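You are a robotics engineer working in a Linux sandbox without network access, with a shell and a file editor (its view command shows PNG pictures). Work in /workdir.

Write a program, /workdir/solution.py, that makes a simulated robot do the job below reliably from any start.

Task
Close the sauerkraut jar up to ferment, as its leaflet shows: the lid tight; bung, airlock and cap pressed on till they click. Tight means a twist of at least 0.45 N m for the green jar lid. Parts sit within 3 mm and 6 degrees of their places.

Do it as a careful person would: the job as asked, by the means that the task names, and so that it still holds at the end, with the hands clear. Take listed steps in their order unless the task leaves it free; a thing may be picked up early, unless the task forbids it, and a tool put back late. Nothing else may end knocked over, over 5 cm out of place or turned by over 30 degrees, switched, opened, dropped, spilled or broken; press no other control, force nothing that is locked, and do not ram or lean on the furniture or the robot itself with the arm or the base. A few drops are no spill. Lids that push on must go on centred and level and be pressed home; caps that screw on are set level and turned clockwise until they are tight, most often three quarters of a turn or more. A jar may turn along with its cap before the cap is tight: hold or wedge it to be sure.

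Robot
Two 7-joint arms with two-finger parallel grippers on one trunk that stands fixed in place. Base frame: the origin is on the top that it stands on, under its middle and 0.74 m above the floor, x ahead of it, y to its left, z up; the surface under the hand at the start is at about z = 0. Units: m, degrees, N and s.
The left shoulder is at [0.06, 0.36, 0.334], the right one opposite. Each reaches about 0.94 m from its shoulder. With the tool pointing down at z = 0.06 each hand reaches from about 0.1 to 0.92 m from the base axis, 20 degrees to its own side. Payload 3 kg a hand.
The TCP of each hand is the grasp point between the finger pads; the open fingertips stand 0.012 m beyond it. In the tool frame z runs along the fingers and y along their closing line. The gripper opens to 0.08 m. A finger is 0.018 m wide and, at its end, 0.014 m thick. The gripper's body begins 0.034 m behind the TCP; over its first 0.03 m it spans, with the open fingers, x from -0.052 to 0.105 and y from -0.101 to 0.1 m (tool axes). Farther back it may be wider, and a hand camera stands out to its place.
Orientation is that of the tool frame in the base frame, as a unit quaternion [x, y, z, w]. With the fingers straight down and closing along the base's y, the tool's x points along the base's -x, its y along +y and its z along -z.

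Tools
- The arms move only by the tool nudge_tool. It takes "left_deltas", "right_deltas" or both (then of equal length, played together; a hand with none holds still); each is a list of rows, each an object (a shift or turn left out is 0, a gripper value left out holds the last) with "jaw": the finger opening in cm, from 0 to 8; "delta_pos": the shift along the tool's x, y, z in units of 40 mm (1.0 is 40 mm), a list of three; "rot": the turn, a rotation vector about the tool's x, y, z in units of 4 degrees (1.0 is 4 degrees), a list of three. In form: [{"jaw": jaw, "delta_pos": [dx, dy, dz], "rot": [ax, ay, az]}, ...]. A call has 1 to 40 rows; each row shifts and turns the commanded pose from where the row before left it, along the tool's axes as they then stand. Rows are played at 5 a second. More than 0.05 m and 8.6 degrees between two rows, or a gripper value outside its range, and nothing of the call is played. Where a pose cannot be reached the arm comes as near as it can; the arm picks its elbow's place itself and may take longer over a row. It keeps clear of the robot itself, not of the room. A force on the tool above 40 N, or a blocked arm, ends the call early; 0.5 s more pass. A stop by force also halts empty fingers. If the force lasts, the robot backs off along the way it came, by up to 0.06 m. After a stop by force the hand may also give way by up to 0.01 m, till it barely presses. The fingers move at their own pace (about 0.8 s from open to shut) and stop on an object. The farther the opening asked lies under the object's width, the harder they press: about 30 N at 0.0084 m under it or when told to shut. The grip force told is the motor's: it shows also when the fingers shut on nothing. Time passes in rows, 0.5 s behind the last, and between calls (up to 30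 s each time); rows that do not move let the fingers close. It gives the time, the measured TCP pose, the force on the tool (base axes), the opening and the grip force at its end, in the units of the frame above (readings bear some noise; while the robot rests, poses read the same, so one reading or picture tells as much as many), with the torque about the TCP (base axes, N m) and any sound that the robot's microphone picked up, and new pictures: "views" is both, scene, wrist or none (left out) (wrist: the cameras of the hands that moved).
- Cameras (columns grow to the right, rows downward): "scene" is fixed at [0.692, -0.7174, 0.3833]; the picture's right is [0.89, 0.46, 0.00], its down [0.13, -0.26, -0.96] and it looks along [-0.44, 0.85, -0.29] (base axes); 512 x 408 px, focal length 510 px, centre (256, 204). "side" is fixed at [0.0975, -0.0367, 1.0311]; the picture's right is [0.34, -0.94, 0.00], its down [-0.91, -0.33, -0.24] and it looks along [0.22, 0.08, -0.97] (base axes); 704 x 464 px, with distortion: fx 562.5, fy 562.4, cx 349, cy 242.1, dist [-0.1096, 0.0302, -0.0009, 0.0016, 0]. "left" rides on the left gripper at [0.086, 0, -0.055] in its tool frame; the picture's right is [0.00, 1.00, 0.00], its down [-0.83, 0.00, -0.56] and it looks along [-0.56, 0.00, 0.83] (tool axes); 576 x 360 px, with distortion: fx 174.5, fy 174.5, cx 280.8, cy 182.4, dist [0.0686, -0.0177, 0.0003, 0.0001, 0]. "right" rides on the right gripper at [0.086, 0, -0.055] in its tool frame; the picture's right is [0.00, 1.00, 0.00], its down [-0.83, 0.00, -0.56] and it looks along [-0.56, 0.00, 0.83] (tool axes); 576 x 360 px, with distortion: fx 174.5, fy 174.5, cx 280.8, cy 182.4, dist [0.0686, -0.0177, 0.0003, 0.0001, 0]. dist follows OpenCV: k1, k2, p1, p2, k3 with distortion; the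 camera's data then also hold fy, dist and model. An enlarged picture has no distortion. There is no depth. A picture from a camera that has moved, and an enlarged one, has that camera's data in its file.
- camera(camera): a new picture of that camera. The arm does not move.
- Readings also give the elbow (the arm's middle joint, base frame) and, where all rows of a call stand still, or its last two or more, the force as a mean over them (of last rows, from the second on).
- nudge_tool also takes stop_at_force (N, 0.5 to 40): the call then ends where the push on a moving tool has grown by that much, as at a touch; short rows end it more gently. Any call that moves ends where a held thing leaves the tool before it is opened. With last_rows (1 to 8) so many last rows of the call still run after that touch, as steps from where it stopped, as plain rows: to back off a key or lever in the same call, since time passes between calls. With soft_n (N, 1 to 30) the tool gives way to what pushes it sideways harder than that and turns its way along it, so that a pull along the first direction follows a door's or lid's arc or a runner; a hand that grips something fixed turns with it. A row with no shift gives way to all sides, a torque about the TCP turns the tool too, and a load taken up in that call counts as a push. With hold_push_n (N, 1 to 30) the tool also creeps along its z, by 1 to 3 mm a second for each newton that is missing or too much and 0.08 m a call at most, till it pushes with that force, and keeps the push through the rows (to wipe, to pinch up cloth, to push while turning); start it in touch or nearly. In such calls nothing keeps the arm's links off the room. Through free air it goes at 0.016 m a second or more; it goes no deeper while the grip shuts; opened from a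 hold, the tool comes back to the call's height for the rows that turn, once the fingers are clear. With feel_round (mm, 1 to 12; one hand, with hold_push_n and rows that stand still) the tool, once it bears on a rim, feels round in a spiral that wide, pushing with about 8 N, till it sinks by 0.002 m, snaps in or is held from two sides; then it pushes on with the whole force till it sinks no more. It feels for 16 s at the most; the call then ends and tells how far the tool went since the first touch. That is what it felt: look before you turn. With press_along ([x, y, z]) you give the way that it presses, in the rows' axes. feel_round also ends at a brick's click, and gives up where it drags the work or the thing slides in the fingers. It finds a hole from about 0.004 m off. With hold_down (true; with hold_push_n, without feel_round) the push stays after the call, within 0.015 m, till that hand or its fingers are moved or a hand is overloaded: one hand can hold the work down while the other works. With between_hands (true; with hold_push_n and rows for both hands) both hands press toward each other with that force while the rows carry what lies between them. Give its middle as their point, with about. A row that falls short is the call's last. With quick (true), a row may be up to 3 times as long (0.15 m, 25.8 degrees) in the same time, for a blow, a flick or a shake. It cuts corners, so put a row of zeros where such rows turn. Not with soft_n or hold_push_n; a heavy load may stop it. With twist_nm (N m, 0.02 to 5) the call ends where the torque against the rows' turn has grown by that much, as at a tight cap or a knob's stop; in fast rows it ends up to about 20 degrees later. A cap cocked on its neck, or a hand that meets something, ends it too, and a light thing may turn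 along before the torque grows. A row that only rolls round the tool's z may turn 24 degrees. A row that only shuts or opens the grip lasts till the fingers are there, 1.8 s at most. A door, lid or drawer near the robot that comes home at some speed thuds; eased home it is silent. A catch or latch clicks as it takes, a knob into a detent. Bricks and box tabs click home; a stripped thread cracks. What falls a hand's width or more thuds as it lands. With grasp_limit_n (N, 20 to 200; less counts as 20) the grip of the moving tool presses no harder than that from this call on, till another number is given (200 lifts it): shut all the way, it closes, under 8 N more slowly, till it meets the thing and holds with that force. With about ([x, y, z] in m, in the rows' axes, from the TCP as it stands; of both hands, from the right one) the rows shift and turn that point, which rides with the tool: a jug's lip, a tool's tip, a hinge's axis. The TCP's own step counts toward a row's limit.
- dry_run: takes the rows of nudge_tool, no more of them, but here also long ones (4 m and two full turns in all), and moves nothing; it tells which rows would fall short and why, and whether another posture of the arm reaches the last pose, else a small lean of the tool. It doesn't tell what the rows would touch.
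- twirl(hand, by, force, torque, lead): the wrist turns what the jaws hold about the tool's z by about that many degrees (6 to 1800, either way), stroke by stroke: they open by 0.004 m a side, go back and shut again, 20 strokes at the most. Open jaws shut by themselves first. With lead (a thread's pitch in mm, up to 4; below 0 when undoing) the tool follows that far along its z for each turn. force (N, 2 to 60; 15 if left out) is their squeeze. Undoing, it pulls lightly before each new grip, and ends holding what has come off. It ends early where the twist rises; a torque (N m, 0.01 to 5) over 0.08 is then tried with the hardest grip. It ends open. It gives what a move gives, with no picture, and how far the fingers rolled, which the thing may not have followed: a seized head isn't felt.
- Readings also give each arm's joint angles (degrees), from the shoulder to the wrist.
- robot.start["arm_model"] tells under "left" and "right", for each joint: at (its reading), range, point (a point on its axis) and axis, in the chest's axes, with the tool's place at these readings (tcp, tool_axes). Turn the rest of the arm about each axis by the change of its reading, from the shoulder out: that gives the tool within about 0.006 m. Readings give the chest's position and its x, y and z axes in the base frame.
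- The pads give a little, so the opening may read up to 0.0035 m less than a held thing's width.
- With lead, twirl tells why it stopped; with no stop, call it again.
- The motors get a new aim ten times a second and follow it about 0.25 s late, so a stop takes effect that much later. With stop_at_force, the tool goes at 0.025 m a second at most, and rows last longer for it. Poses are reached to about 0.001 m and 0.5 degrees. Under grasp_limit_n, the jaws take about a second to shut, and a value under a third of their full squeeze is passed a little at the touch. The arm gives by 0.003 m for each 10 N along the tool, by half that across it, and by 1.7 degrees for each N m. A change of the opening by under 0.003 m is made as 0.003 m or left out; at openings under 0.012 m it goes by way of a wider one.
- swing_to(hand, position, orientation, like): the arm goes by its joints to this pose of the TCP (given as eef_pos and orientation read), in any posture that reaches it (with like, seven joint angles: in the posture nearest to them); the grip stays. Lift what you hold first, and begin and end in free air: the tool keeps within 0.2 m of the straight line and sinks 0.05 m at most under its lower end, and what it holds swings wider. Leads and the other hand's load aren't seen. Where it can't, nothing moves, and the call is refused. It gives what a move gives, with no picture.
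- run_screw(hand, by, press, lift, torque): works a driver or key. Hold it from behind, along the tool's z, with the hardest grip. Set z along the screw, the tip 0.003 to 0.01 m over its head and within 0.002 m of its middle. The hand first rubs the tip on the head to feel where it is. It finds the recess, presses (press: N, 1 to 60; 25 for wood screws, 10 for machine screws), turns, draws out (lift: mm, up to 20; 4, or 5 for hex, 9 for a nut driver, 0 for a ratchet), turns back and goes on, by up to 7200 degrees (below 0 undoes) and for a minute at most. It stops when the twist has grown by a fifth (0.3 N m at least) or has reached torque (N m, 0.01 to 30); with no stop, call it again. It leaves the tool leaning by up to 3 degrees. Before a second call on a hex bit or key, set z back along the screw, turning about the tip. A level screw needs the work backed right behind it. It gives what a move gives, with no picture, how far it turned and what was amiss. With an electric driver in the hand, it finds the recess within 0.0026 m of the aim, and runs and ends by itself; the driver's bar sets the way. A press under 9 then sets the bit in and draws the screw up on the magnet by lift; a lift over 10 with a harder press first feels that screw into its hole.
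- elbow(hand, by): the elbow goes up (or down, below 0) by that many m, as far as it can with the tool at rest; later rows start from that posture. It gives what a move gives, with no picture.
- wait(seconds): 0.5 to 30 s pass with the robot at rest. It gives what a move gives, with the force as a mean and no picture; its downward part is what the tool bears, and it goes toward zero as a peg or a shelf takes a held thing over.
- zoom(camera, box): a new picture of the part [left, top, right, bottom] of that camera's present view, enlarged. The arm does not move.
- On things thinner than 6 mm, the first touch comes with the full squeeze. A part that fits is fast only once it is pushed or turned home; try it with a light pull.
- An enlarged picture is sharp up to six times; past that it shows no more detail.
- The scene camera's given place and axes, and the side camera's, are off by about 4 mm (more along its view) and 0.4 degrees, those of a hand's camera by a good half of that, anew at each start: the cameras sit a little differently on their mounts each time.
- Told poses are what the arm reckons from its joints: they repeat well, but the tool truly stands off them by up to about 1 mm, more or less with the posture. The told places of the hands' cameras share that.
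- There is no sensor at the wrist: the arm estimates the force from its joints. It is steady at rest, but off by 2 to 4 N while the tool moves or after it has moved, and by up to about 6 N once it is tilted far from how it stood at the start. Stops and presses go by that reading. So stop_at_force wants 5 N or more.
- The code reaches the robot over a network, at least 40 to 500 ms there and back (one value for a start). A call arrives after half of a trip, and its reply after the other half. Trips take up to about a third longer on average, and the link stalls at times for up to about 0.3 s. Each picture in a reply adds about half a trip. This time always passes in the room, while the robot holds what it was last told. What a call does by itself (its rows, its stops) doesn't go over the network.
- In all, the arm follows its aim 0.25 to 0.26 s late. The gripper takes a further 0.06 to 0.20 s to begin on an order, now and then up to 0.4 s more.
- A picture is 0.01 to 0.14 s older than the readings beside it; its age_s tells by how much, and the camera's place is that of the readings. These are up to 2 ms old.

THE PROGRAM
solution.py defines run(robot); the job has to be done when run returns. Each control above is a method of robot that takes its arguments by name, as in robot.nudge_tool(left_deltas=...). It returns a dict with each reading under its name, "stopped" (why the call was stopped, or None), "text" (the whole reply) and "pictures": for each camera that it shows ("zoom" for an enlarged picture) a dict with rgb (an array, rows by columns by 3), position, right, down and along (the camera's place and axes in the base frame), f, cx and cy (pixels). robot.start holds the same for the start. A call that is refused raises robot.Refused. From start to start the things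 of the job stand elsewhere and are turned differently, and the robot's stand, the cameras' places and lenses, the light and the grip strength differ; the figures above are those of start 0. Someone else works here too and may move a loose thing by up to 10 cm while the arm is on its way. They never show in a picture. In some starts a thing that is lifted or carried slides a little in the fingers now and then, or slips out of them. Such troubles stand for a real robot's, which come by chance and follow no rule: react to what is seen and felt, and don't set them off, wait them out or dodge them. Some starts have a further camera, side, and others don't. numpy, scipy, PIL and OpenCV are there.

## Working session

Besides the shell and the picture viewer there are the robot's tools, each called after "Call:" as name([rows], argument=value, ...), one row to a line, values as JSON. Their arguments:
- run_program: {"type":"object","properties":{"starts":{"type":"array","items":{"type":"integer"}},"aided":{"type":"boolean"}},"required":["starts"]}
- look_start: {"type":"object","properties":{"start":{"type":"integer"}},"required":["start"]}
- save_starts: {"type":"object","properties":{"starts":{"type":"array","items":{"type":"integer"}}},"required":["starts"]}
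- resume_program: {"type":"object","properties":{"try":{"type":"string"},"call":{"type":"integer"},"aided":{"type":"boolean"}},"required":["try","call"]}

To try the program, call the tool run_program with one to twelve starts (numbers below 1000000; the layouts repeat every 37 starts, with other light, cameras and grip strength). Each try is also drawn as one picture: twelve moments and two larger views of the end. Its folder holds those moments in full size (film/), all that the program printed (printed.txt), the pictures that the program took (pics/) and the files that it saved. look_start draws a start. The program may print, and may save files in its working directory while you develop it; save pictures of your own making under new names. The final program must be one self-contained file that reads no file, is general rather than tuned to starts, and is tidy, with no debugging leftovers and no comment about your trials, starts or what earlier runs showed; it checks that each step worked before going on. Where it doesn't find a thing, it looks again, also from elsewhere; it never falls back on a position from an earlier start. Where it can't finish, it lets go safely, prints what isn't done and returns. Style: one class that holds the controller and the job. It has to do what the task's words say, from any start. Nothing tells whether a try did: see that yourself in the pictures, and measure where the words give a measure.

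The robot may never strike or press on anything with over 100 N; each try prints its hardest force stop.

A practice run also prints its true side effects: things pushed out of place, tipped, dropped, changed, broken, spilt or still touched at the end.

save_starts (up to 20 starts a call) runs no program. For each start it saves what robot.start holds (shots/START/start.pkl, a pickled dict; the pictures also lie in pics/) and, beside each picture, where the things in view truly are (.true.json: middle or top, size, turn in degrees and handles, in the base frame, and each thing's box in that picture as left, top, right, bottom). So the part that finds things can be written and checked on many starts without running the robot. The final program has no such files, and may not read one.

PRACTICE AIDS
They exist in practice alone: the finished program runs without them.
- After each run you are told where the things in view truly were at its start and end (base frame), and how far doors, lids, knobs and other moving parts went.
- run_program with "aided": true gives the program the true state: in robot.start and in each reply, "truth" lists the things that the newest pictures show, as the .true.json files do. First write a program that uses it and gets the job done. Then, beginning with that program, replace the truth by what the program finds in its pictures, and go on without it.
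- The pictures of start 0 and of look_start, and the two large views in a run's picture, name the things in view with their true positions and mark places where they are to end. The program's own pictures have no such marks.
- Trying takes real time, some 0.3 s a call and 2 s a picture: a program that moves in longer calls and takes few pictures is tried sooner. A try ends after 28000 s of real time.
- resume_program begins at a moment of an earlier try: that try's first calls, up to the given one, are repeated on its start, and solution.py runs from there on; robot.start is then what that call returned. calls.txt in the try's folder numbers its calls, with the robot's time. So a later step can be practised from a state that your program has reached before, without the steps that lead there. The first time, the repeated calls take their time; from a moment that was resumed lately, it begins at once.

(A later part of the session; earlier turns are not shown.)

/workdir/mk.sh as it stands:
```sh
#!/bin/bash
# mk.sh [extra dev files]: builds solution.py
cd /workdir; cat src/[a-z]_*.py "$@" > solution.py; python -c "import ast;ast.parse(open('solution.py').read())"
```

```bash
cd /workdir; cat src/g_job.py
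```

```text
    # ----- Taking a part -----

    def seat(self, name, above=0):
        step = STEPS[name]
        return self.poses[step.host] @ shift(Z * (step.seat + above))

    def off_seat(self, name):
        """How far a part is beside its seat and above it, and how much it leans."""
        pose = np.linalg.inv(self.seat(name)) @ self.placed()[name]
        return np.hypot(*pose[:2, 3]), pose[2, 3], angle_between(pose[:3, 2], Z)

    def stack_top(self):
        return max(self.poses[name][2, 3] + SHAPES[name].height for name in self.stack)

    def clear_height(self, name):
        """How far over its seat a part just clears the jar and all that is on it."""
        return self.stack_top() + 0.004 - self.seat(name)[2, 3]

    def ways_to_hold(self, name, pose, grips, opening):
        """The tool poses of grips all round a part's axis, and what their lack of room costs."""
        heading = np.degrees(np.arctan2(pose[1, 2], pose[0, 2]))
        frame = shift(pose[:3, 3]) @ turn(Z, heading) @ turn(Y, angle_between(pose[:3, 2], Z))
        tools = frame @ SPINS @ grips[:, None]
        spheres = hand_spheres(opening)
        room = (tools[..., 2, :3] @ spheres[:, :3].T + tools[..., 2, 3:] - spheres[:, 3]).min(-1)
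        free = (room > 0) & (tools[..., 2, 2] < 0.1)
        room[~free] = -1
        room[free] = self.hand_room(tools[free], opening, (name,))
        return tools, np.where(room > 0.0003, 0.002 / (np.abs(room) + 0.001), np.inf)

    def grip_options(self, name, pose, goal):
        """For each hold, tilt and hand, the grip that has most room at a pose and at a goal."""
        reach = {hand: 12 * np.linalg.norm(pose[:3, 3] - SHOULDER[hand]) for hand in HANDS}
        for hold in STEPS[name].holds:
            grips, tilts, costs = grips_on(name, *hold)
            width = hold[1]
            puts, put_costs = self.ways_to_hold(name, goal, grips, width + 0.005)
            for play, extra in ((0.012, 0), (0.005, 0.7)):
                opening = min(width + play, 0.08)
                takes, take_costs = self.ways_to_hold(name, pose, grips, opening)
                totals = costs + extra + take_costs.min(1) + put_costs.min(1) / 3
                for tilt in np.unique(tilts[np.isfinite(totals)]):
                    best = np.where(tilts == tilt, totals, np.inf).argmin()
                    for hand in HANDS:
                        yield SimpleNamespace(
                            hand=hand, width=width, opening=opening, rank=totals[best] + reach[hand],
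                            cost=costs[best] + extra + reach[hand], takes=takes[best], puts=puts[best],
                            take_costs=take_costs[best], put_costs=put_costs[best] / 3)

    def choose_grip(self, name, pose, goal, rise):
        """The best grip with which a hand can take a part and bring it down to a goal, or None."""
        choices = []
        for grip in sorted(self.grip_options(name, pose, goal), key=lambda option: option.rank):
            if len(choices) == 8 or any(choice.cost < grip.rank + 2 for choice in choices):
                break
            try:
                taking, spin, grip.joints = self.best_posture(
                    grip.hand, shift([Z * 0.07, Z * 0]) @ grip.takes[:, None], grip.take_costs, PARKED)
                putting, _, _ = self.best_posture(
                    grip.hand, shift([Z * rise, Z * 0]) @ grip.puts[:, None], grip.put_costs, PARKED)
            except self.Trouble:
                continue
            grip.cost += taking + putting
            grip.pose = np.linalg.inv(pose) @ grip.takes[spin]
            choices.append(grip)
        return min(choices, key=lambda choice: choice.cost, default=None)

    def seating_grip(self, name, pose):
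        loose = STEPS[name].loose
        return self.choose_grip(name, pose, self.seat(name, loose),
                                self.clear_height(name) + 0.025 - loose)

    def take(self, name, grip):
        """Looks at a part once more from over it, grips it and lifts it."""
        hand = grip.hand
        self.park(OTHER[hand])
        self.swing(hand, grip.joints)
        pose = self.look_at(hand, name, [self.poses[name]], (3, 3, 2, 3, 3, 3))
        if pose is None:
            raise self.Trouble(f'the {name} is not where it was')
        self.note(name, pose)
        tool = pose @ grip.pose
        if self.hand_room(tool, grip.opening, (name,)) < -0.002:
            raise self.Trouble(f'there is no room for the fingers at the {name}')
        self.set_jaws(hand, grip.opening)
        for height in (0.035, 0):
            if self.glide(hand, shift(Z * height) @ tool, 0.004, stop_at_force=7):
                break
        if np.linalg.norm(self.tool(hand)[:3, 3] - tool[:3, 3]) > 0.003:
            raise self.Trouble(f'the fingers met something on their way to the {name}')
        self.set_jaws(hand, grip.width - STEPS[name].squeeze)
        if not self.holds(hand, grip.width):
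            self.set_jaws(hand, grip.opening)
            raise self.Trouble(f'the fingers did not close on the {name}')
        self.hand = hand
        self.load = SimpleNamespace(hand=hand, name=name, pose=np.linalg.inv(grip.pose),
                                    width=grip.width)
        del self.poses[name]
        self.lift(hand, 0.07)

    def free_rests(self, name, near):
        """The ways in which a part can lie on the most open spot of the table near a point."""
        x, y = grid(np.arange(0.3, 0.5, 0.02), np.arange(-0.46, 0.47, 0.02))
        spots = np.c_[x, y, 0 * x + BOARD / 2]
        room = np.min([distance(SHAPES[other], local(pose, spots))
                       for other, pose in self.poses.items() if other != name], 0)
        spot = spots[(np.minimum(room, 0.11) - np.linalg.norm(spots - near, axis=1) / 8).argmax()]
        return [pose for pose in self.resting_poses(name, spot, 0, 45) if pose[2, 2] > -0.9]

    def lay_anew(self, name):
        """Lays a part elsewhere, so that it can be gripped the way that its seat needs."""
        plans = []
        for rest in self.free_rests(name, self.poses[name][:3, 3]):
            first = self.choose_grip(name, self.poses[name], shift(Z * 0.003) @ rest, 0.06)
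            second = first and self.seating_grip(name, rest)
            if second:
                plans.append((first.cost + second.cost, first, rest))
        if not plans:
            raise self.Trouble(f'the {name} cannot be gripped as it lies')
        _, grip, rest = min(plans, key=lambda plan: plan[0])
        self.take(name, grip)
        self.put_down(rest)

    def pick(self, name):
        for _ in range(3):
            self.inspect(name)
            grip = self.seating_grip(name, self.poses[name])
            if grip:
                if grip.pose[2, 0] > BLIND:
                    self.hover(grip.hand)
                    self.check_host(grip.hand, name)
                return self.take(name, grip)
            self.lay_anew(name)
        raise self.Trouble(f'the {name} does not stay as it is laid')

    # ----- Putting it on -----

    def holding(self, goal):
        """The tool pose, turned as little as can be, that puts the load's axis on a goal's."""
        tool = self.tool(self.load.hand)
        held = tool @ self.load.pose
        return shift(goal[:3, 3]) @ swivel(held[:3, 2], goal[:3, 2]) @ shift(-held[:3, 3]) @ tool

    def carry_over(self, goal, rise):
        """Brings the load to that far above a goal, in a posture from which it can go down."""
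        hand, name = self.load.hand, self.load.name
        tools, costs = self.ways_to_hold(name, shift(Z * 0.004) @ goal,
                                         np.linalg.inv(self.load.pose)[None], self.load.width + 0.005)
        tracks = shift([Z * (rise - 0.004), Z * -0.004]) @ tools[0, :, None]
        self.swing(hand, self.best_posture(hand, tracks, costs[0])[2])

    def check_load(self):
        """Measures how the part sits between the fingers; it may have slid or swung in them."""
        hand, name = self.load.hand, self.load.name
        tool = self.tool(hand)
        squash = self.opening(hand) / self.load.width if name == 'bung' else 1
        frame = tool @ np.diag([1, squash, 1, 1])
        drop, swing = grid(np.arange(0, 0.018, 0.0035), (0, -12, 12))
        slides = shift(np.outer(drop, -tool[2, :3] * [1, 0, 1])) @ turn(Y, swing)
        pose = self.look_at(hand, name, frame @ slides @ self.load.pose, (3, 1, 3, 2, 8, 2))
        if pose is None:
            raise self.Trouble(f'the {name} does not sit right in the fingers')
        self.load.pose = (np.linalg.inv(tool) @ pose @ np.linalg.inv(frame @ self.load.pose)
                          @ tool @ self.load.pose)

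    def check_host(self, hand, name):
        """Measures the thing that a part goes on; looks for the jar if it has been moved."""
        host = STEPS[name].host
        lean = 2 if host == 'body' else 0.3
        pose = self.look_at(hand, host, [self.poses[host]], (5, 5, 1.5, lean, lean, lean))
        if pose is None:
            self.shunned[hand].append(self.joints(hand))
            self.find_again([other for other in self.stack if SHAPES[other].radius > 0.03][-1])
            raise self.Trouble('the jar is not where it was')
        self.note(host, pose)

    def set_on(self, name):
        """Lines the load up over its seat, lowers it till it rests there and lets it go."""
        hand, step, clear = self.load.hand, STEPS[name], self.clear_height(name)
        self.carry_over(self.seat(name, step.loose), clear + 0.025 - step.loose)
        self.check_load()
        if np.linalg.inv(self.load.pose)[2, 0] < BLIND + 0.1:
            self.check_host(hand, name)
        lowest = step.loose if name == 'bell' else -0.004
        for offset in [0 * X, 0 * X, *ring(0.0016, 0, 5)[0]]:
            for _ in range(2):
                if self.glide(hand, self.holding(shift(offset) @ self.seat(name, clear)), 0.004,
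                              stop_at_force=7) and self.off_seat(name)[1] > clear + 0.002:
                    raise self.Trouble(f'the {name} met something over the jar')
            touched = self.glide(hand, self.holding(shift(offset) @ self.seat(name, lowest)), 0.0018,
                                 stop_at_force=6)
            if not touched and name != 'bell':
                raise self.Trouble(f'the {name} finds no seat')
            if self.off_seat(name)[1] < step.loose + 0.0025:
                self.stack.append(name)
                return self.let_go()
        raise self.Trouble(f'the {name} does not go down to its seat')

    def put_down(self, rest):
        """Lays the load on the table."""
        self.carry_over(rest, 0.06)
        self.glide(self.load.hand, self.holding(shift(Z * 0.02) @ rest), 0.004, stop_at_force=7)
        self.glide(self.load.hand, self.holding(shift(Z * -0.002) @ rest), 0.002, stop_at_force=6)
        self.let_go()

    def let_go(self):
        hand, name = self.load.hand, self.load.name
        self.poses[name], width = self.placed()[name], self.load.width
        self.load = None
        self.set_jaws(hand, width + 0.007)
        self.lift(hand, 0.06)
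        self.set_jaws(hand, 0.08)

    # ----- Pressing it home -----

    def upright(self, hand, point):
        """The tool pose at a point, pointing down and rolled as it is now."""
        tool = self.tool(hand)
        return shift(point) @ swivel(tool[:3, 2], -Z) @ shift(-tool[:3, 3]) @ tool

    def hover(self, hand):
        """Brings a hand, pointing down, over the jar and all that is on it."""
        top = np.array([*self.poses['jar'][:2, 3], self.stack_top()])
        tracks = shift([top + Z * 0.055, top]) @ (SPINS @ POINTING_DOWN)[:, None]
        tool, above = self.tool(hand), tracks[0, 0, :3, 3]
        if tool[2, 2] < -0.99 and np.linalg.norm(tool[:3, 3] - above) < 0.05:
            self.glide(hand, self.upright(hand, above))
        else:
            self.park(OTHER[hand])
            self.swing(hand, self.best_posture(hand, tracks, np.zeros(len(tracks)))[2])

    def seen_on_seat(self, hand, name):
        """Measures a part on the jar and its host, if need be from several sides."""
        self.hover(hand)
        roll = 60 * np.sign(self.roll_left(hand).sum())
        for _ in range(3):
            self.check_host(hand, name)
            guesses = [self.seat(name, above) for above in (0, STEPS[name].loose)]
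            slack = (4, 4, 0.5, 4, 4, 4) if name == 'bell' else (3, 3, 3, 4, 4, 4)
            pose = self.look_at(hand, name, guesses + [self.poses[name]], slack)
            if pose is not None:
                self.poses[name] = pose
                return True
            self.roll(hand, roll, 15)
        return False

    def sits_well(self, hand, name):
        """Whether a part that has been set on is where it has to be, or can be pressed there."""
        if not self.seen_on_seat(hand, name):
            return False
        beside, above, lean = self.off_seat(name)
        if name == 'bell':
            return above < 0.005
        if STEPS[name].press_jaws:
            return beside < 0.004 and lean < 15 and above < STEPS[name].loose + 0.004
        return beside < 0.0025 and lean < 6 and above < (0.01 if name == 'lid' else 0.003)

    def press(self, hand, name):
        """Presses a part home with both fingertips on its top."""
        top = carry(self.poses[name], Z[None] * SHAPES[name].height)[0] + 0.012 * Z
        self.set_jaws(hand, STEPS[name].press_jaws)
        self.glide(hand, self.upright(hand, top + 0.004 * Z), 0.008, stop_at_force=8)
        self.glide(hand, self.upright(hand, top - 0.003 * Z), 0.001)
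        self.bear_on(hand, 27 if name == 'seal' else 35)
        foot = self.tool(hand)[2, 3] - 0.012 - SHAPES[name].height
        self.glide(hand, shift(Z * 0.012) @ self.tool(hand), 0.003)
        self.lift(hand, 0.04)
        self.set_jaws(hand, 0.08)
        if not self.clicked and (name != 'seal' or foot > self.seat(name)[2, 3] + 0.002):
            raise self.Trouble(f'the {name} does not go home')

    def centre_bell(self, hand):
        """Draws the bell to the middle of the tube that it hangs on, with one fingertip on its top."""
        for _ in range(4):
            middle = self.seat('bell', SHAPES['bell'].height)[:3, 3]
            off = (carry(self.poses['bell'], Z[None] * SHAPES['bell'].height)[0] - middle) * [1, 1, 0]
            if np.linalg.norm(off) < 0.0018:
                return
            off *= min(1, 0.004 / np.linalg.norm(off))
            touch = middle + off / 2 - self.tool(hand)[:3, :3] @ [0, self.opening(hand) / 2 + 0.007, 0.012]
            self.glide(hand, self.upright(hand, touch + 0.03 * Z))
            self.glide(hand, self.upright(hand, touch + 0.014 * Z), 0.004, stop_at_force=7)
            self.glide(hand, self.upright(hand, touch - 0.002 * Z), 0.0012, stop_at_force=5)
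            if self.tool(hand)[2, 3] < touch[2] + 0.003:
                self.glide(hand, shift(Z * -0.001) @ self.tool(hand))
                self.glide(hand, shift(-off) @ self.tool(hand), 0.001)
            self.glide(hand, shift(Z * 0.015) @ self.tool(hand), 0.002)
            self.lift(hand, 0.04)
            if not self.seen_on_seat(hand, 'bell'):
                break
        raise self.Trouble('the bell does not hang in the middle')

    # ----- The lid -----

    def roll(self, hand, degrees, pace, lead=0, **options):
        """Turns the tool about its z, along which it goes by lead a turn; tells how far it went."""
        halfway, count = self.tool(hand) @ turn(Z, degrees / 2), int(abs(degrees) / pace) + 1
        row = {'rot': [0, 0, degrees / count / 4], 'delta_pos': [0, 0, lead * degrees / count / 14.4]}
        self.play(hand, [row] * count, **options)
        return turn_of(np.linalg.inv(halfway) @ self.tool(hand))[2] + degrees / 2

    def roll_left(self, hand):
        """How far the wrist can still turn counter-clockwise and clockwise."""
        ends = np.array([JOINT_LOW[6] + 12, JOINT_HIGH[6] - 12]) - self.joints(hand)[6]
        return np.sort(ends * JOINT_SIGN[hand][6])

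    def grip_lid(self, hand, stroke):
        """Takes the lid by its knob, with the wrist turned back for a stroke of so many degrees."""
        back, ahead = self.roll_left(hand)
        self.roll(hand, max(back, (back + ahead - stroke) / 2), 20)
        knob = self.poses['lid'][:3, 3] + 0.0355 * Z
        self.glide(hand, self.upright(hand, knob + 0.02 * Z))
        self.glide(hand, self.upright(hand, knob), 0.004, stop_at_force=7)
        self.set_jaws(hand, 0)
        if not self.holds(hand, STEPS['lid'].holds[0, 1]):
            raise self.Trouble('the fingers did not close on the lid')
        self.glide(hand, shift(Z * -0.0012) @ self.tool(hand))

    def leave_lid(self, hand):
        """Lets the lid go and looks how high it stands."""
        self.poses['lid'][2, 3] = self.tool(hand)[2, 3] - 0.035
        self.note('lid', shift(self.tool(hand)[:3, 3] - 0.035 * Z))
        self.set_jaws(hand, 0.08)
        self.lift(hand, 0.05)
        if not self.seen_on_seat(hand, 'lid'):
            raise self.Trouble('the lid is not on the jar')
        return self.off_seat('lid')[1]

    def screw(self, hand):
        """Turns the lid down its thread till it is about to meet the seal."""
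        for _ in range(5):
            if self.thread_left < 10:
                return
            self.grip_lid(hand, min(self.thread_left, 270))
            stroke = min(self.roll_left(hand)[1], self.thread_left, 270)
            went = self.roll(hand, stroke, 8, PITCH, twist_nm=0.6)
            self.thread_left -= went
            height = self.leave_lid(hand)
            if height < 0.001 and went < stroke - 10:
                self.thread_left = 0
            self.thread_left = max(self.thread_left, (height - 0.002) / PITCH * 360)
        raise self.Trouble('the lid does not go down its thread')

    def twist_tight(self, hand, push):
        """Turns the held lid on in small steps; tells whether the twist is surely enough.

        The push keeps the jar from turning along on the table. Single readings of the twist
        are rough, so the fewer there are, the more their mean has to pass what is needed."""
        twists = []
        self.bear_on(hand, push)
        for _ in range(60):
            if len(twists) == 12 or self.lean_on(hand, push, 0.8 if twists else 1.6):
                break
            twists.append(self.twist(hand))
            if np.mean(twists[-3:]) < TIGHT / 2:
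                twists = []
            if any(np.mean(twists[-count:]) > TIGHT + 0.3 / np.sqrt(count)
                   for count in range(2, len(twists) + 1)):
                return True
        return False

    def tighten(self, hand):
        for push in (26, 28, 30):
            self.grip_lid(hand, 120)
            tight = self.twist_tight(hand, push)
            self.glide(hand, shift(Z * self.force(hand)[2] * 0.00025) @ self.tool(hand), 0.003)
            if self.leave_lid(hand) < 0.002 and tight:
                return
        raise self.Trouble('the lid does not get tight')

    # ----- The job -----

    def add(self, name):
        """Does what is still to do for a part, whether it is loose, in the hand or on its seat."""
        if name not in self.stack:
            if not self.load:
                self.pick(name)
            self.clicked, self.thread_left = False, THREAD
            self.set_on(name)
        if not self.sits_well(self.hand, name) and not self.clicked and self.thread_left >= THREAD:
            self.stack.remove(name)
            raise self.Trouble(f'the {name} does not sit right')
        if name == 'lid':
            self.screw(self.hand)
            self.tighten(self.hand)
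        elif name == 'bell':
            self.centre_bell(self.hand)
        elif STEPS[name].press_jaws:
            self.press(self.hand, name)
        self.poses[name] = shift([*self.poses[name][:2, 3], self.seat(name)[2, 3]])

    def back_off(self):
        """After a mishap: lets go of all but the load, and lifts the hands clear."""
        for hand in HANDS:
            empty = not self.load or self.load.hand != hand
            self.shunned[hand].append(self.joints(hand))
            if empty and self.reading[f'{hand}_grip_force'] > 3:
                self.set_jaws(hand, self.opening(hand) + 0.008)
            if self.travel_room(hand, self.joints(hand)[None])[0] < 0.015:
                self.lift(hand, 0.07)
            if empty and self.opening(hand) < 0.075:
                self.set_jaws(hand, 0.08)

    def persist(self, tries, action, *arguments):
        """Tries an action several times; gives None once it has worked, else what went wrong."""
        self.shunned, mishap = {hand: [] for hand in HANDS}, None
        for _ in range(tries):
            try:
                if mishap:
                    self.back_off()
                return action(*arguments)
            except (self.Trouble, self.robot.Refused, ValueError, cv2.error) as trouble:
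                mishap = trouble
        return mishap

    def withdraw(self):
        """Lays down what is still held and takes both hands away."""
        if self.load:
            held = self.placed()[self.load.name]
            rests = self.free_rests(self.load.name, held[:3, 3])
            self.put_down(min(rests, key=lambda rest: angle_between(rest[:3, 2], held[:3, 2])))
        for hand in HANDS:
            self.park(hand)

    def run(self):
        to_do = list(STEPS)
        mishap = self.persist(2, self.survey)
        while to_do and not mishap:
            mishap = self.persist(8, self.add, to_do[0])
            to_do = to_do[not mishap:]
        if mishap:
            print(f'Not done: {", ".join(to_do)}; {mishap}.')
            self.persist(2, self.back_off)
        if self.persist(4, self.withdraw):
            print('The hands could not be taken away.')


def run(robot):
    Fermenter(robot).run()
```

```bash
cd /workdir; cat dev/log.py; cat lg; cat mksnap.py mkres.py; cat /tmp/m.txt
```

```text
# ---------------- development wrapper ----------------
import pickle,time,sys,traceback
NAMES={'jar':'sauerkraut jar','guard':'cabbage guard','weight':'stoneware weight','seal':'jar seal','lid':'green jar lid','bung':'rubber bung','body':'airlock body','bell':'airlock bell','cap':'airlock cap','large board':'jar parts board','small board':'airlock board','leaflet':'fermenting jar leaflet'}
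np.set_printoptions(precision=1,suppress=True,linewidth=200)
class Proxy:
    def __init__(p,robot): p.r=robot; p.n=0; p.start=robot.start; p.Refused=robot.Refused; p.truth={}; p.off=np.zeros(2); p.note(robot.start)
    def note(p,r):
        for t in r.get('truth') or []:
            o=p.truth.get(t['name']); p.truth[t['name']]=t
            if o and np.linalg.norm(np.subtract(o['centre'],t['centre']))>0.004 and 's' in p.__dict__:
                k=[k for k in NAMES if NAMES[k]==t['name']][0]
                if not (p.s.load and p.s.load.name==k) and not (k in STEPS and o['centre'][2]>0.1): p.s.log('!! MOVED',k,o['centre'],o['tilt'],'->',t['centre'],t['tilt'])
        if 's' in p.__dict__ and 'guard' in p.s.stack and r.get('truth') and NAMES['guard'] in p.truth:
            o=np.round(np.subtract(p.truth[NAMES['guard']]['centre'],p.truth[NAMES['jar']]['centre'])[:2]*1000)
            if np.abs(o-p.off).max()>1.5: p.off=o; p.s.log('!! GUARD',o)
    def __getattr__(p,k):
        def f(**a):
            try: r=getattr(p.r,k)(**a)
            except p.Refused as e: p.s.log('   refused',k,a.get('hand'),np.array(a.get('like',0)),str(e)[:130]); raise
            p.n+=1; p.note(r); return r
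        return f
STATE=('hand','thread_left','clicked','camera','wood','poses','stack','load','unseen_height')
class Dev(Fermenter):
    def __init__(s,robot):
        Fermenter.__init__(s,Proxy(robot)); s.nv=0; s.troubles=[]; s.g=open('swings.txt','w'); s.robot.s=s; s.f=open('log.txt','w')
    def log(s,*a): print('[%d %.0f]'%(s.robot.n,s.reading['clock']),*a,file=s.f,flush=True)
    def mark(s,t): s.log('*',t)
    def state(s): return pickle.loads(pickle.dumps({k:getattr(s,k) for k in STATE}))
    def snap(s,tag):
        pickle.dump(dict(s.state(),reading={k:v for k,v in s.reading.items() if k!='pictures'},lens={h:{k:v for k,v in s.lens[h].items()} for h in HANDS}),open('s%03d_%s.pkl'%(s.robot.n,tag),'wb'))
    def call(s,control,**a):
        r=Fermenter.call(s,control,**a)
        if control=='swing_to': print(s.robot.n,a['hand'],np.array(a['like']),s.joints(a['hand']),file=s.g,flush=True)
        h=a.get('hand') or ('left' if 'left_deltas' in a else 'right')
        extra=[l[:260] for l in r['text'].split('\n') if l.strip() and not l.startswith(('clock','stops so far','head pan','left_','right_','chest','left joints','right joints','stopped'))]
        if r['stopped'] or extra or 'hold_push_n' in a: s.log('  ',control,h,{k:v for k,v in a.items() if 'deltas' not in k and k not in('position','orientation','like')},(r['stopped'] or '')[:70],extra,'F',s.force(h),'T',r[h+'_torque'],'at',s.tool(h)[:3,3]*1000)
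        return r
    def view(s,hand,shot):
        v=Fermenter.view(s,hand,shot); v.n=s.nv
        v.d=dict(shot,hand=hand,tool=s.tool(hand),opening=s.opening(hand),joints={h:s.joints(h) for h in HANDS},truth=dict(s.robot.truth),state=s.state())
        pickle.dump(v.d,open('v%03d.pkl'%s.nv,'wb')); s.nv+=1
        return v
    def best_fit(s,view,name,guesses,slack):
        t0=time.process_time(); r=p,sup,fill=Fermenter.best_fit(s,view,name,guesses,slack); ok=sup+fill/5>0.72
        by=sys._getframe(2).f_code.co_name
        view.d.update(name=name,guesses=guesses,slack=slack,result=p if ok else None,by=by); pickle.dump(view.d,open('v%03d.pkl'%view.n,'wb'))
        c=carry(p,SHAPES[name].middle[None])[0]; t=s.robot.truth.get(NAMES.get(name))
        if SHAPES[name].table is None: c=p[:3,3]; t=t and dict(t,centre=[*t['centre'][:2],0])
        s.log('v%d'%view.n,by,name,'OK' if ok else 'NO','sup %.2f fill %.2f'%(sup,fill),'at',c*1000,'tilt %.1f'%angle_between(p[:3,2],Z),*(('err',(c-t['centre'])*1000,t['tilt']) if t else ()),'%.1fs'%(time.process_time()-t0))
        return r
    def take(s,name,grip):
        s.snap('take_'+name); s.log('take',name,grip.hand,'tcp',grip.pose[:3,3]*1000,'tilt %d'%round(np.degrees(np.arctan2(-grip.pose[2,0],-grip.pose[2,2]))),'open',grip.opening,grip.joints)
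        Fermenter.take(s,name,grip); s.log('held',s.opening(grip.hand),s.reading[grip.hand+'_grip_force'])
    def check_load(s):
        old=s.load.pose; Fermenter.check_load(s); m=SHAPES[s.load.name].middle[None]
        s.log('  in hand moved',(carry(s.load.pose,m)-carry(old,m))[0]*1000,turn_of(swivel(old[:3,2],s.load.pose[:3,2])))
    def let_go(s):
        s.log('* let go',np.array(s.off_seat(s.load.name))*[1000,1000,1]); Fermenter.let_go(s)
    def seen_on_seat(s,hand,name):
        r=Fermenter.seen_on_seat(s,hand,name); s.log('* off seat',name,r,np.array(s.off_seat(name))*[1000,1000,1]); return r
    def centre_bell(s,hand):
        s.log('* bell',*s.bell()); Fermenter.centre_bell(s,hand); s.log('* bell',*s.bell())
    def bell(s):
        T=s.robot.truth; o=(carry(s.poses['bell'],Z[None]*.035)[0]-s.seat('bell',.035)[:3,3])*1000
        return (o,'true',np.subtract(T[NAMES['bell']]['centre'],T[NAMES['body']]['centre'])*1000,T[NAMES['bell']]['tilt']) if T else (o,)
    def bear_on(s,hand,n):
        Fermenter.bear_on(s,hand,n)
        if sys._getframe(1).f_code.co_name=='press': k=s.stack[-1]; s.log('* press',s.force(hand),'%.1f'%(1000*(s.tool(hand)[2,3]-0.012-SHAPES[k].height-s.seat(k)[2,3])))
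    def twist(s,hand):
        t=Fermenter.twist(s,hand); s.tw.append('%d/%d/%d'%(round(t*100),s.force(hand)[2],np.hypot(*s.force(hand)[:2]))); return t
    def yaws(s):
        if not s.robot.truth: return ''
        s.robot.camera(camera='scene'); T=s.robot.truth; return 'jar %d rel %d'%(T[NAMES['jar']]['yaw'],(T[NAMES['jar']]['yaw']-T[NAMES['lid']]['yaw'])%360)
    def grip_lid(s,hand,stroke):
        s.log('* grip lid',round(s.thread_left),s.yaws()); Fermenter.grip_lid(s,hand,stroke)
    def twist_tight(s,hand,push):
        s.tw=[]; r=Fermenter.twist_tight(s,hand,push); s.log('* TWIST',r,len(s.tw),' '.join(s.tw[-12:]),'z %.1f'%(s.tool(hand)[2,3]*1000),s.yaws()); return r
    def lay_anew(s,name):
        s.log('* LAY ANEW',name); Fermenter.lay_anew(s,name)
    def add(s,name):
        s.snap('add_'+name); s.log('=== add',name)
        try: Fermenter.add(s,name)
        except Exception as e:
            s.log('* TROUBLE',repr(e)[:200],'' if isinstance(e,s.Trouble) else traceback.format_exc()[-600:]); s.troubles.append(str(e)[:60]); raise
        final(s,[k for k in ('guard','weight',name) if k in s.stack],False)
def run(robot):
    s=Dev(robot)
    try: MAIN(s)
    except Exception as e:
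        s.log(traceback.format_exc()[-500:]); s.snap('fail'); print('FAILED',repr(e))
    final(s); print(s.troubles)
def final(s,names=STEPS,pic=True):
    if not s.robot.truth: return
    if pic: s.robot.camera(camera='scene')
    T=s.robot.truth; j=np.array(T[NAMES['jar']]['centre'])
    s.log('FINAL' if pic else 'now',' '.join('%s %s t%d'%(k,np.int32(np.round((T[NAMES[k]]['centre']-j*[1,1,0])*1000)),T[NAMES[k]]['tilt']) for k in dict.fromkeys(names) if NAMES[k] in T))
def MAIN(s): s.run()
#!/bin/bash
# lg [run prefix] : prints a log compactly
d=$(ls -d /workdir/runs/${1:-}* | tail -1); echo $d; grep -v ' search ' $d/log.txt | sed 's/nudge_tool//; s/.press_along[^]]*]//; s/ hand): the force on the tool changed.*mu[ch ]* / F /; s/(left\|(right//; s/ \[\] / /' | cut -c1-${2:-250}
# mksnap.py RUN vN CALL : makes a snapshot from the state of a view
import sys,glob,pickle
run='runs/'+sys.argv[1]; d=pickle.load(open(sorted(glob.glob(run+'/s*_add_*.pkl'))[0],'rb')); v=pickle.load(open(run+'/v%03d.pkl'%int(sys.argv[2]),'rb'))
d.update(v['state'])
if v.get('result') is not None and v['name'] in d['poses']: d['poses'][v['name']]=v['result']
pickle.dump(d,open(run+'/s%03d_x.pkl'%int(sys.argv[3]),'wb'))
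# mkres.py SNAPGLOB 'body of MAIN' : builds a resume program
import sys,glob,pickle,base64,zlib,os,numpy as np
f=glob.glob(sys.argv[1])[0]; d=pickle.load(open(f,'rb')); d.pop('reading')
d['lens']={h:d['lens'][h] for h in ('left','right')}
for h in d['lens']: d['lens'][h]['rgb']=d['lens'][h]['rgb'].shape
n=int(os.path.basename(f)[1:4])
open('dev/_res.py','w').write('''import base64,zlib
BLOB=%r
def run(robot):
    robot.start.setdefault('pictures',{})
    s=Dev(robot); s.__dict__.update(pickle.loads(zlib.decompress(base64.b64decode(BLOB))))
    for h in s.lens: s.lens[h]['rgb']=np.zeros(s.lens[h]['rgb'],np.uint8)
    s.robot.n=%d; s.settled=False
    try: MAIN(s)
    except Exception as e:
        s.log(traceback.format_exc()[-500:]); s.snap('fail'); print('FAILED',repr(e))
    final(s)
def MAIN(s):
'''%(base64.b64encode(zlib.compress(pickle.dumps(d))),n)+''.join('    '+l+'\n' for l in sys.argv[2].split('\n')))
os.system('./mk.sh dev/log.py dev/_res.py'); print('resume',f.split('/')[1],n)
s.hand='right'
s.add('bell')
s.add('cap')
```

```bash
cd /workdir; ./mk.sh dev/log.py
```

```text
(no output)
```

Call:
run_program(starts=[1,21,2,11], aided=true)

```text
start 1: the program ran to its end; ended at 560 s after 411 calls; force stops 1, the hardest at 44 N; side effects: none; picture: runs/052_start1/film.png
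truly, at the start (base frame, m): sauerkraut jar middle [0.284, 0.055, 0.059], turned 57.0 degrees; cabbage guard middle [0.196, 0.396, 0.027], turned 123.0 degrees; stoneware weight middle [0.227, 0.227, 0.024], turned -106.0 degrees; jar seal middle [0.318, 0.462, 0.011], turned -14.0 degrees; airlock bell middle [0.264, -0.099, 0.027], turned -46.0 degrees; green jar lid middle [0.369, 0.242, 0.028], turned -88.0 degrees; rubber bung middle [0.394, -0.231, 0.013], turned 81.0 degrees; airlock body middle [0.361, -0.117, 0.027], turned -62.0 degrees; airlock cap middle [0.221, -0.205, 0.013], turned 57.0 degrees; fermenting jar leaflet middle [0.566, 0.097, 0.133], turned -93.0 degrees; airlock board middle [0.305, -0.14, 0.017], turned -90.0 degrees
truly, at the end (base frame, m): sauerkraut jar middle [0.283, 0.053, 0.059], turned 46.0 degrees; cabbage guard middle [0.285, 0.05, 0.097], turned 61.0 degrees; stoneware weight middle [0.285, 0.05, 0.098], turned -141.0 degrees; jar seal middle [0.282, 0.053, 0.117], turned -89.0 degrees; airlock bell middle [0.283, 0.053, 0.182], turned -31.0 degrees; green jar lid middle [0.283, 0.053, 0.123], turned 71.0 degrees; rubber bung middle [0.283, 0.053, 0.141], turned 148.0 degrees; airlock body middle [0.283, 0.053, 0.172], turned -92.0 degrees; airlock cap middle [0.283, 0.053, 0.207], turned 26.0 degrees
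['the weight does not go down to its seat', 'the bell has slipped out of the fingers']

start 21: the program ran to its end; ended at 503 s after 240 calls; force stops 0; side effects: none; picture: runs/052_start21/film.png
truly, at the start (base frame, m): sauerkraut jar middle [0.324, -0.002, 0.059], turned 117.0 degrees; cabbage guard middle [0.265, 0.324, 0.027], turned -99.0 degrees; stoneware weight middle [0.248, 0.176, 0.022], turned 137.0 degrees; jar seal middle [0.429, 0.336, 0.015], turned 130.0 degrees; airlock bell middle [0.37, -0.176, 0.027], turned -58.0 degrees; green jar lid middle [0.443, 0.173, 0.028], turned -87.0 degrees; rubber bung middle [0.448, -0.064, 0.013], turned -69.0 degrees; airlock body middle [0.368, -0.293, 0.018], turned -100.0 degrees; airlock cap middle [0.281, -0.119, 0.013], turned -150.0 degrees; fermenting jar leaflet middle [0.629, 0.022, 0.133], turned -92.0 degrees; jar parts board middle [0.38, 0.229, 0.005], turned -87.0 degrees; airlock board middle [0.364, -0.183, 0.017], turned -94.0 degrees
truly, at the end (base frame, m): sauerkraut jar middle [0.321, -0.001, 0.059], turned 111.0 degrees; cabbage guard middle [0.321, -0.001, 0.097], turned -105.0 degrees; stoneware weight middle [0.322, -0.002, 0.098], turned 113.0 degrees; jar seal middle [0.321, 0.0, 0.117], turned 45.0 degrees; airlock bell middle [0.37, -0.176, 0.027], turned -58.0 degrees; green jar lid middle [0.321, -0.001, 0.124], turned 50.0 degrees; rubber bung middle [0.448, -0.064, 0.013], turned -69.0 degrees; airlock body middle [0.368, -0.293, 0.018], turned -100.0 degrees; airlock cap middle [0.281, -0.119, 0.013], turned -150.0 degrees
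Not done: bung, body, bell, cap; the bung cannot be gripped as it lies.
['the bung cannot be gripped as it lies', 'the bung cannot be gripped as it lies', 'the bung cannot be gripped as it lies', 'the bung cannot be gripped as it lies', 'the bung cannot be gripped as it lies', 'the bung cannot be gripped as it lies', 'the bung cannot be gripped as it lies', 'the bung cannot be gripped as it lies']

start 2: the program ran to its end; ended at 581 s after 397 calls; force stops 1, the hardest at 41 N; side effects: none; picture: runs/052_start2/film.png
truly, at the start (base frame, m): sauerkraut jar middle [0.249, 0.063, 0.059], turned 72.0 degrees; cabbage guard middle [0.239, 0.399, 0.027], turned 2.0 degrees; stoneware weight middle [0.224, 0.225, 0.024], turned -111.0 degrees; jar seal middle [0.433, 0.446, 0.011], turned 152.0 degrees; airlock bell middle [0.294, -0.155, 0.027], turned 8.0 degrees; green jar lid middle [0.352, 0.305, 0.028], turned 97.0 degrees; rubber bung middle [0.399, -0.061, 0.013], turned 127.0 degrees; airlock body middle [0.26, -0.01, 0.018], turned 85.0 degrees; airlock cap middle [0.239, -0.221, 0.016], turned -138.0 degrees; fermenting jar leaflet middle [0.58, 0.029, 0.133], turned -92.0 degrees
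truly, at the end (base frame, m): sauerkraut jar middle [0.241, 0.067, 0.059], turned 66.0 degrees; cabbage guard middle [0.241, 0.064, 0.097], turned -85.0 degrees; stoneware weight middle [0.241, 0.063, 0.098], turned -118.0 degrees; jar seal middle [0.241, 0.067, 0.117], turned 65.0 degrees; airlock bell middle [0.241, 0.067, 0.182], turned -21.0 degrees; green jar lid middle [0.241, 0.067, 0.123], turned -142.0 degrees; rubber bung middle [0.241, 0.067, 0.141], turned 165.0 degrees; airlock body middle [0.241, 0.067, 0.172], turned -111.0 degrees; airlock cap middle [0.241, 0.067, 0.207], turned -113.0 degrees
['the seal is not where it was', 'stopped (right hand): the force on the tool passed its limit']

start 11: the program ran to its end; ended at 544 s after 332 calls; force stops 0; side effects: none; picture: runs/052_start11/film.png
truly, at the start (base frame, m): sauerkraut jar middle [0.339, -0.033, 0.059], turned 88.0 degrees; cabbage guard middle [0.314, 0.269, 0.027], turned 113.0 degrees; stoneware weight middle [0.182, 0.184, 0.021], turned -32.0 degrees; jar seal middle [0.43, 0.302, 0.013], turned -8.0 degrees; airlock bell middle [0.345, -0.23, 0.027], turned 98.0 degrees; green jar lid middle [0.389, 0.136, 0.028], turned -84.0 degrees; rubber bung middle [0.212, -0.22, 0.022], turned 178.0 degrees; airlock body middle [0.25, -0.074, 0.018], turned -62.0 degrees; airlock cap middle [0.25, -0.284, 0.016], turned -97.0 degrees; fermenting jar leaflet middle [0.59, -0.058, 0.133], turned -89.0 degrees; airlock board middle [0.274, -0.249, 0.017], turned -94.0 degrees
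truly, at the end (base frame, m): sauerkraut jar middle [0.338, -0.033, 0.059], turned 86.0 degrees; cabbage guard middle [0.338, -0.034, 0.097], turned -96.0 degrees; stoneware weight middle [0.337, -0.034, 0.098], turned -3.0 degrees; jar seal middle [0.338, -0.033, 0.117], turned -50.0 degrees; airlock bell middle [0.345, -0.23, 0.027], turned 98.0 degrees; green jar lid middle [0.338, -0.033, 0.123], turned 99.0 degrees; rubber bung middle [0.338, -0.033, 0.142], turned -135.0 degrees; airlock body middle [0.3, -0.437, 0.018], turned -45.0 degrees; airlock cap middle [0.25, -0.284, 0.016], turned -97.0 degrees
Not done: body, bell, cap; the right arm has no posture for this.
['the fingers did not close on the bung', 'the fingers did not close on the bung', 'the right arm has no free way', 'the right arm has no posture for this', 'the right arm has no posture for this', 'the right arm has no posture for this', 'the right arm has no posture for this', 'the right arm has no posture for this', 'the right arm has no posture for this', 'the right arm has no posture for this']
```

```bash
cd /workdir; ./lg 052_start1 220 | grep -v " v[0-9]" | head -120
```

```text
/workdir/runs/052_start11
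[37 47] === add guard
[43 60] take guard left tcp [ 0.   0.  26.9] tilt 0 open 0.024 [-33.   15.2  62.  150.6 147.4 -25.7 -32. ]
[52 78] held 0.011 38.9
[53 80]    refused swing_to left [  9.    5.   42.6 142.1  66.    8.  -33. ] it found no way there; nothing moved
[62 90]   in hand moved [ 0.3  0.2 -0.3] [ 0.  0. -0.]
[66 100]     left {'stop_at_force': 6} stopped in row 26  F F [ 0.4 -0.3  1.9] T [-0.09, 0.1, 0.09] at [338.6 -34.1 107. ]
[66 100] * let go [ 0.2 -0.1  0.1]
[73 106] * off seat guard True [0.1 0.3 0.4]
[73 106] now guard [ 0 -1 98] t0
[73 106] === add weight
[77 113] take weight left tcp [ 0.  -0.  28.8] tilt 45 open 0.038 [  33.3   -8.9   12.6  169.3   24.7   52.5 -164. ]
[85 129] held 0.0251 45.1
[89 134]   in hand moved [ 0.5 -0.1 -1.4] [-0.1 -0.8  0.1]
[93 143]     left {'stop_at_force': 6} stopped in row 24  F F [ 1.6 -0.1  2.6] T [-0.19, 0.09, 0.52] at [337.2 -34.8 113.4]
[93 143] * let go [0.3 1.  0.2]
[100 150] * off seat weight True [0.9 0.5 0.5]
[100 150] now guard [-1 -1 97] t0 weight [-2 -1 98] t0
[100 150] === add seal
[103 154] take seal left tcp [ -7.5 -40.9  14. ] tilt 0 open 0.0205 [   2.7   10.4    6.5  148.2   11.7   29.  -116. ]
[111 168] held 0.008 45.1
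[115 172]   in hand moved [ 0.5  0.4 -0.3] [ 0.1 -0.  -0. ]
[119 178]     left {'stop_at_force': 6} stopped in row 6  F F [1.5 1.1 1.4] T [-0.13, 0.3, -0.11] at [356.2 -71.4 130.7]
[119 178] * let go [0.2 5.7 0. ]
[126 185] * off seat seal True [0.6 5.2 0.2]
[136 199] * press [-1.6  3.  25.7] 0.7
[139 203] now guard [-1 -1 97] t0 weight [-2 -1 98] t0 seal [  0   0 117] t0
[139 203] === add lid
[142 205] take lid left tcp [ 0.   0.  34.4] tilt 0 open 0.0592 [ 18.4   1.8  15.7 156.6  -1.9  21.7 -98. ]
[150 220] held 0.0467 44.9
[154 224]   in hand moved [-0.   0.3 -0. ] [-0.1  0.3 -0. ]
[158 231]     left {'stop_at_force': 6} stopped in row 10  F F [ 0.8 -0.2  2.2] T [-0.09, 0.25, 0.13] at [338.2 -34.1 147.2]
[158 231] * let go [0.9 7.4 0.1]
[165 237] * off seat lid True [0.2 7.7 0.4]
[166 237] * grip lid 540 jar 87 rel 162
[170 244] !! GUARD [-1. -2.]
[178 259] * off seat lid True [0.1 3.3 0.6]
[179 259] * grip lid 270 jar 87 rel 73
[191 281] * off seat lid True [ 0.1 -0.5  0.5]
[192 281] * grip lid 0 jar 87 rel 343
[208 301] * TWIST True 3 55/23/1 76/26/2 85/24/1 z 139.7 jar 87 rel 347
[215 308] * off seat lid True [ 0.  -1.   0.1]
[215 308] now guard [ 0 -1 97] t0 weight [ 0 -1 98] t0 lid [  0   0 124] t0
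[215 308] === add bung
[221 319] take bung left tcp [ 0.  0. 25.] tilt 0 open 0.0378 [ 52.7  30.4  22.7 115.7 -18.4  37.3 -32. ]
[231 346]     left {} stopped in row 1  hand): the held thing left the tool; the comman F [-0.1  0.2  1.2] T [-0.11, 0.08, 0.04] at [ 212.8 -220.    35.2]
[232 347] * TROUBLE Trouble('the fingers did not close on the bung') 
[234 350] === add bung
[241 365] take bung left tcp [ 0.  0. 25.] tilt 0 open 0.0378 [ 48.3  31.6  27.3 115.3 -22.4  38.  -62. ]
[252 390]     left {} stopped in row 1  hand): the held thing left the tool; the comman F [0.1 0.2 0.9] T [-0.11, 0.06, 0.04] at [ 212.1 -221.2   35. ]
[253 391] * TROUBLE Trouble('the fingers did not close on the bung') 
[255 394] === add bung
[262 407] take bung left tcp [ 0.  0. 25.] tilt 0 open 0.0378 [ 74.   28.1   1.3 116.1  -0.4  35.7 -68. ]
[275 437] held 0.019 11.0
[279 442]   in hand moved [-0.5  0.3 -1. ] [ 0.2  0.3 -0. ]
[283 448]     left {'stop_at_force': 6} stopped in row 5  F F [0.8 1.5 1.4] T [-0.13, 0.06, 0.08] at [338.3 -31.9 165.9]
[283 448] * let go [ 0.5 12.4  0.3]
[290 454] * off seat bung True [ 0.8 11.7  0.5]
[299 468]     left {}  ['heard: snap'] F [ 2.1  0.2 18.4] T [-0.08, 0.0, 0.11] at [338.1 -32.8 166.7]
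[299 468] * press [ 2.1  0.2 18.4] 0.6
[302 472] now guard [ 0 -1 97] t0 weight [-1 -1 98] t0 bung [  0   0 142] t1
[302 472] === add body
[307 481] * LAY ANEW body
[307 481] take body right tcp [-5.9  1.3 25. ] tilt 90 open 0.047799999999999995 [ 35.4  -0.7  24.3 162.2 -28.   28.5  58. ]
[316 517] held 0.035 29.5
[316 517] * TROUBLE Trouble('the right arm has no free way') 
[317 521] === add body
[317 521] * TROUBLE Trouble('the right arm has no posture for this') 
[317 521] === add body
[317 521] * TROUBLE Trouble('the right arm has no posture for this') 
[317 521] === add body
[317 521] * TROUBLE Trouble('the right arm has no posture for this') 
[317 521] === add body
[317 521] * TROUBLE Trouble('the right arm has no posture for this') 
[317 521] === add body
[317 521] * TROUBLE Trouble('the right arm has no posture for this') 
[317 521] === add body
[317 521] * TROUBLE Trouble('the right arm has no posture for this') 
[317 521] === add body
[317 521] * TROUBLE Trouble('the right arm has no posture for this') 
[319 524]    refused swing_to right [  25.4   17.8  -58.2  154.3 -138.7  -24.    64. ] it found no way there; nothing moved
[324 535]     right {'stop_at_force': 6} stopped in row 12  F F [-1.3  0.8 -1. ] T [0.1, 0.08, -0.08] at [ 291.7 -449.9   25.1]
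[324 535] * let go [ 438.4 -115.1   89.9]
[330 544] FINAL guard [ 0 -1 97] t0 weight [-1 -1 98] t0 seal [  0   0 117] t0 lid [  0   0 123] t0 bung [  0   0 142] t1 body [ -38 -404   18] t90 bell [   7 -197   27] t0 cap [ -88 -251   16] t0
```

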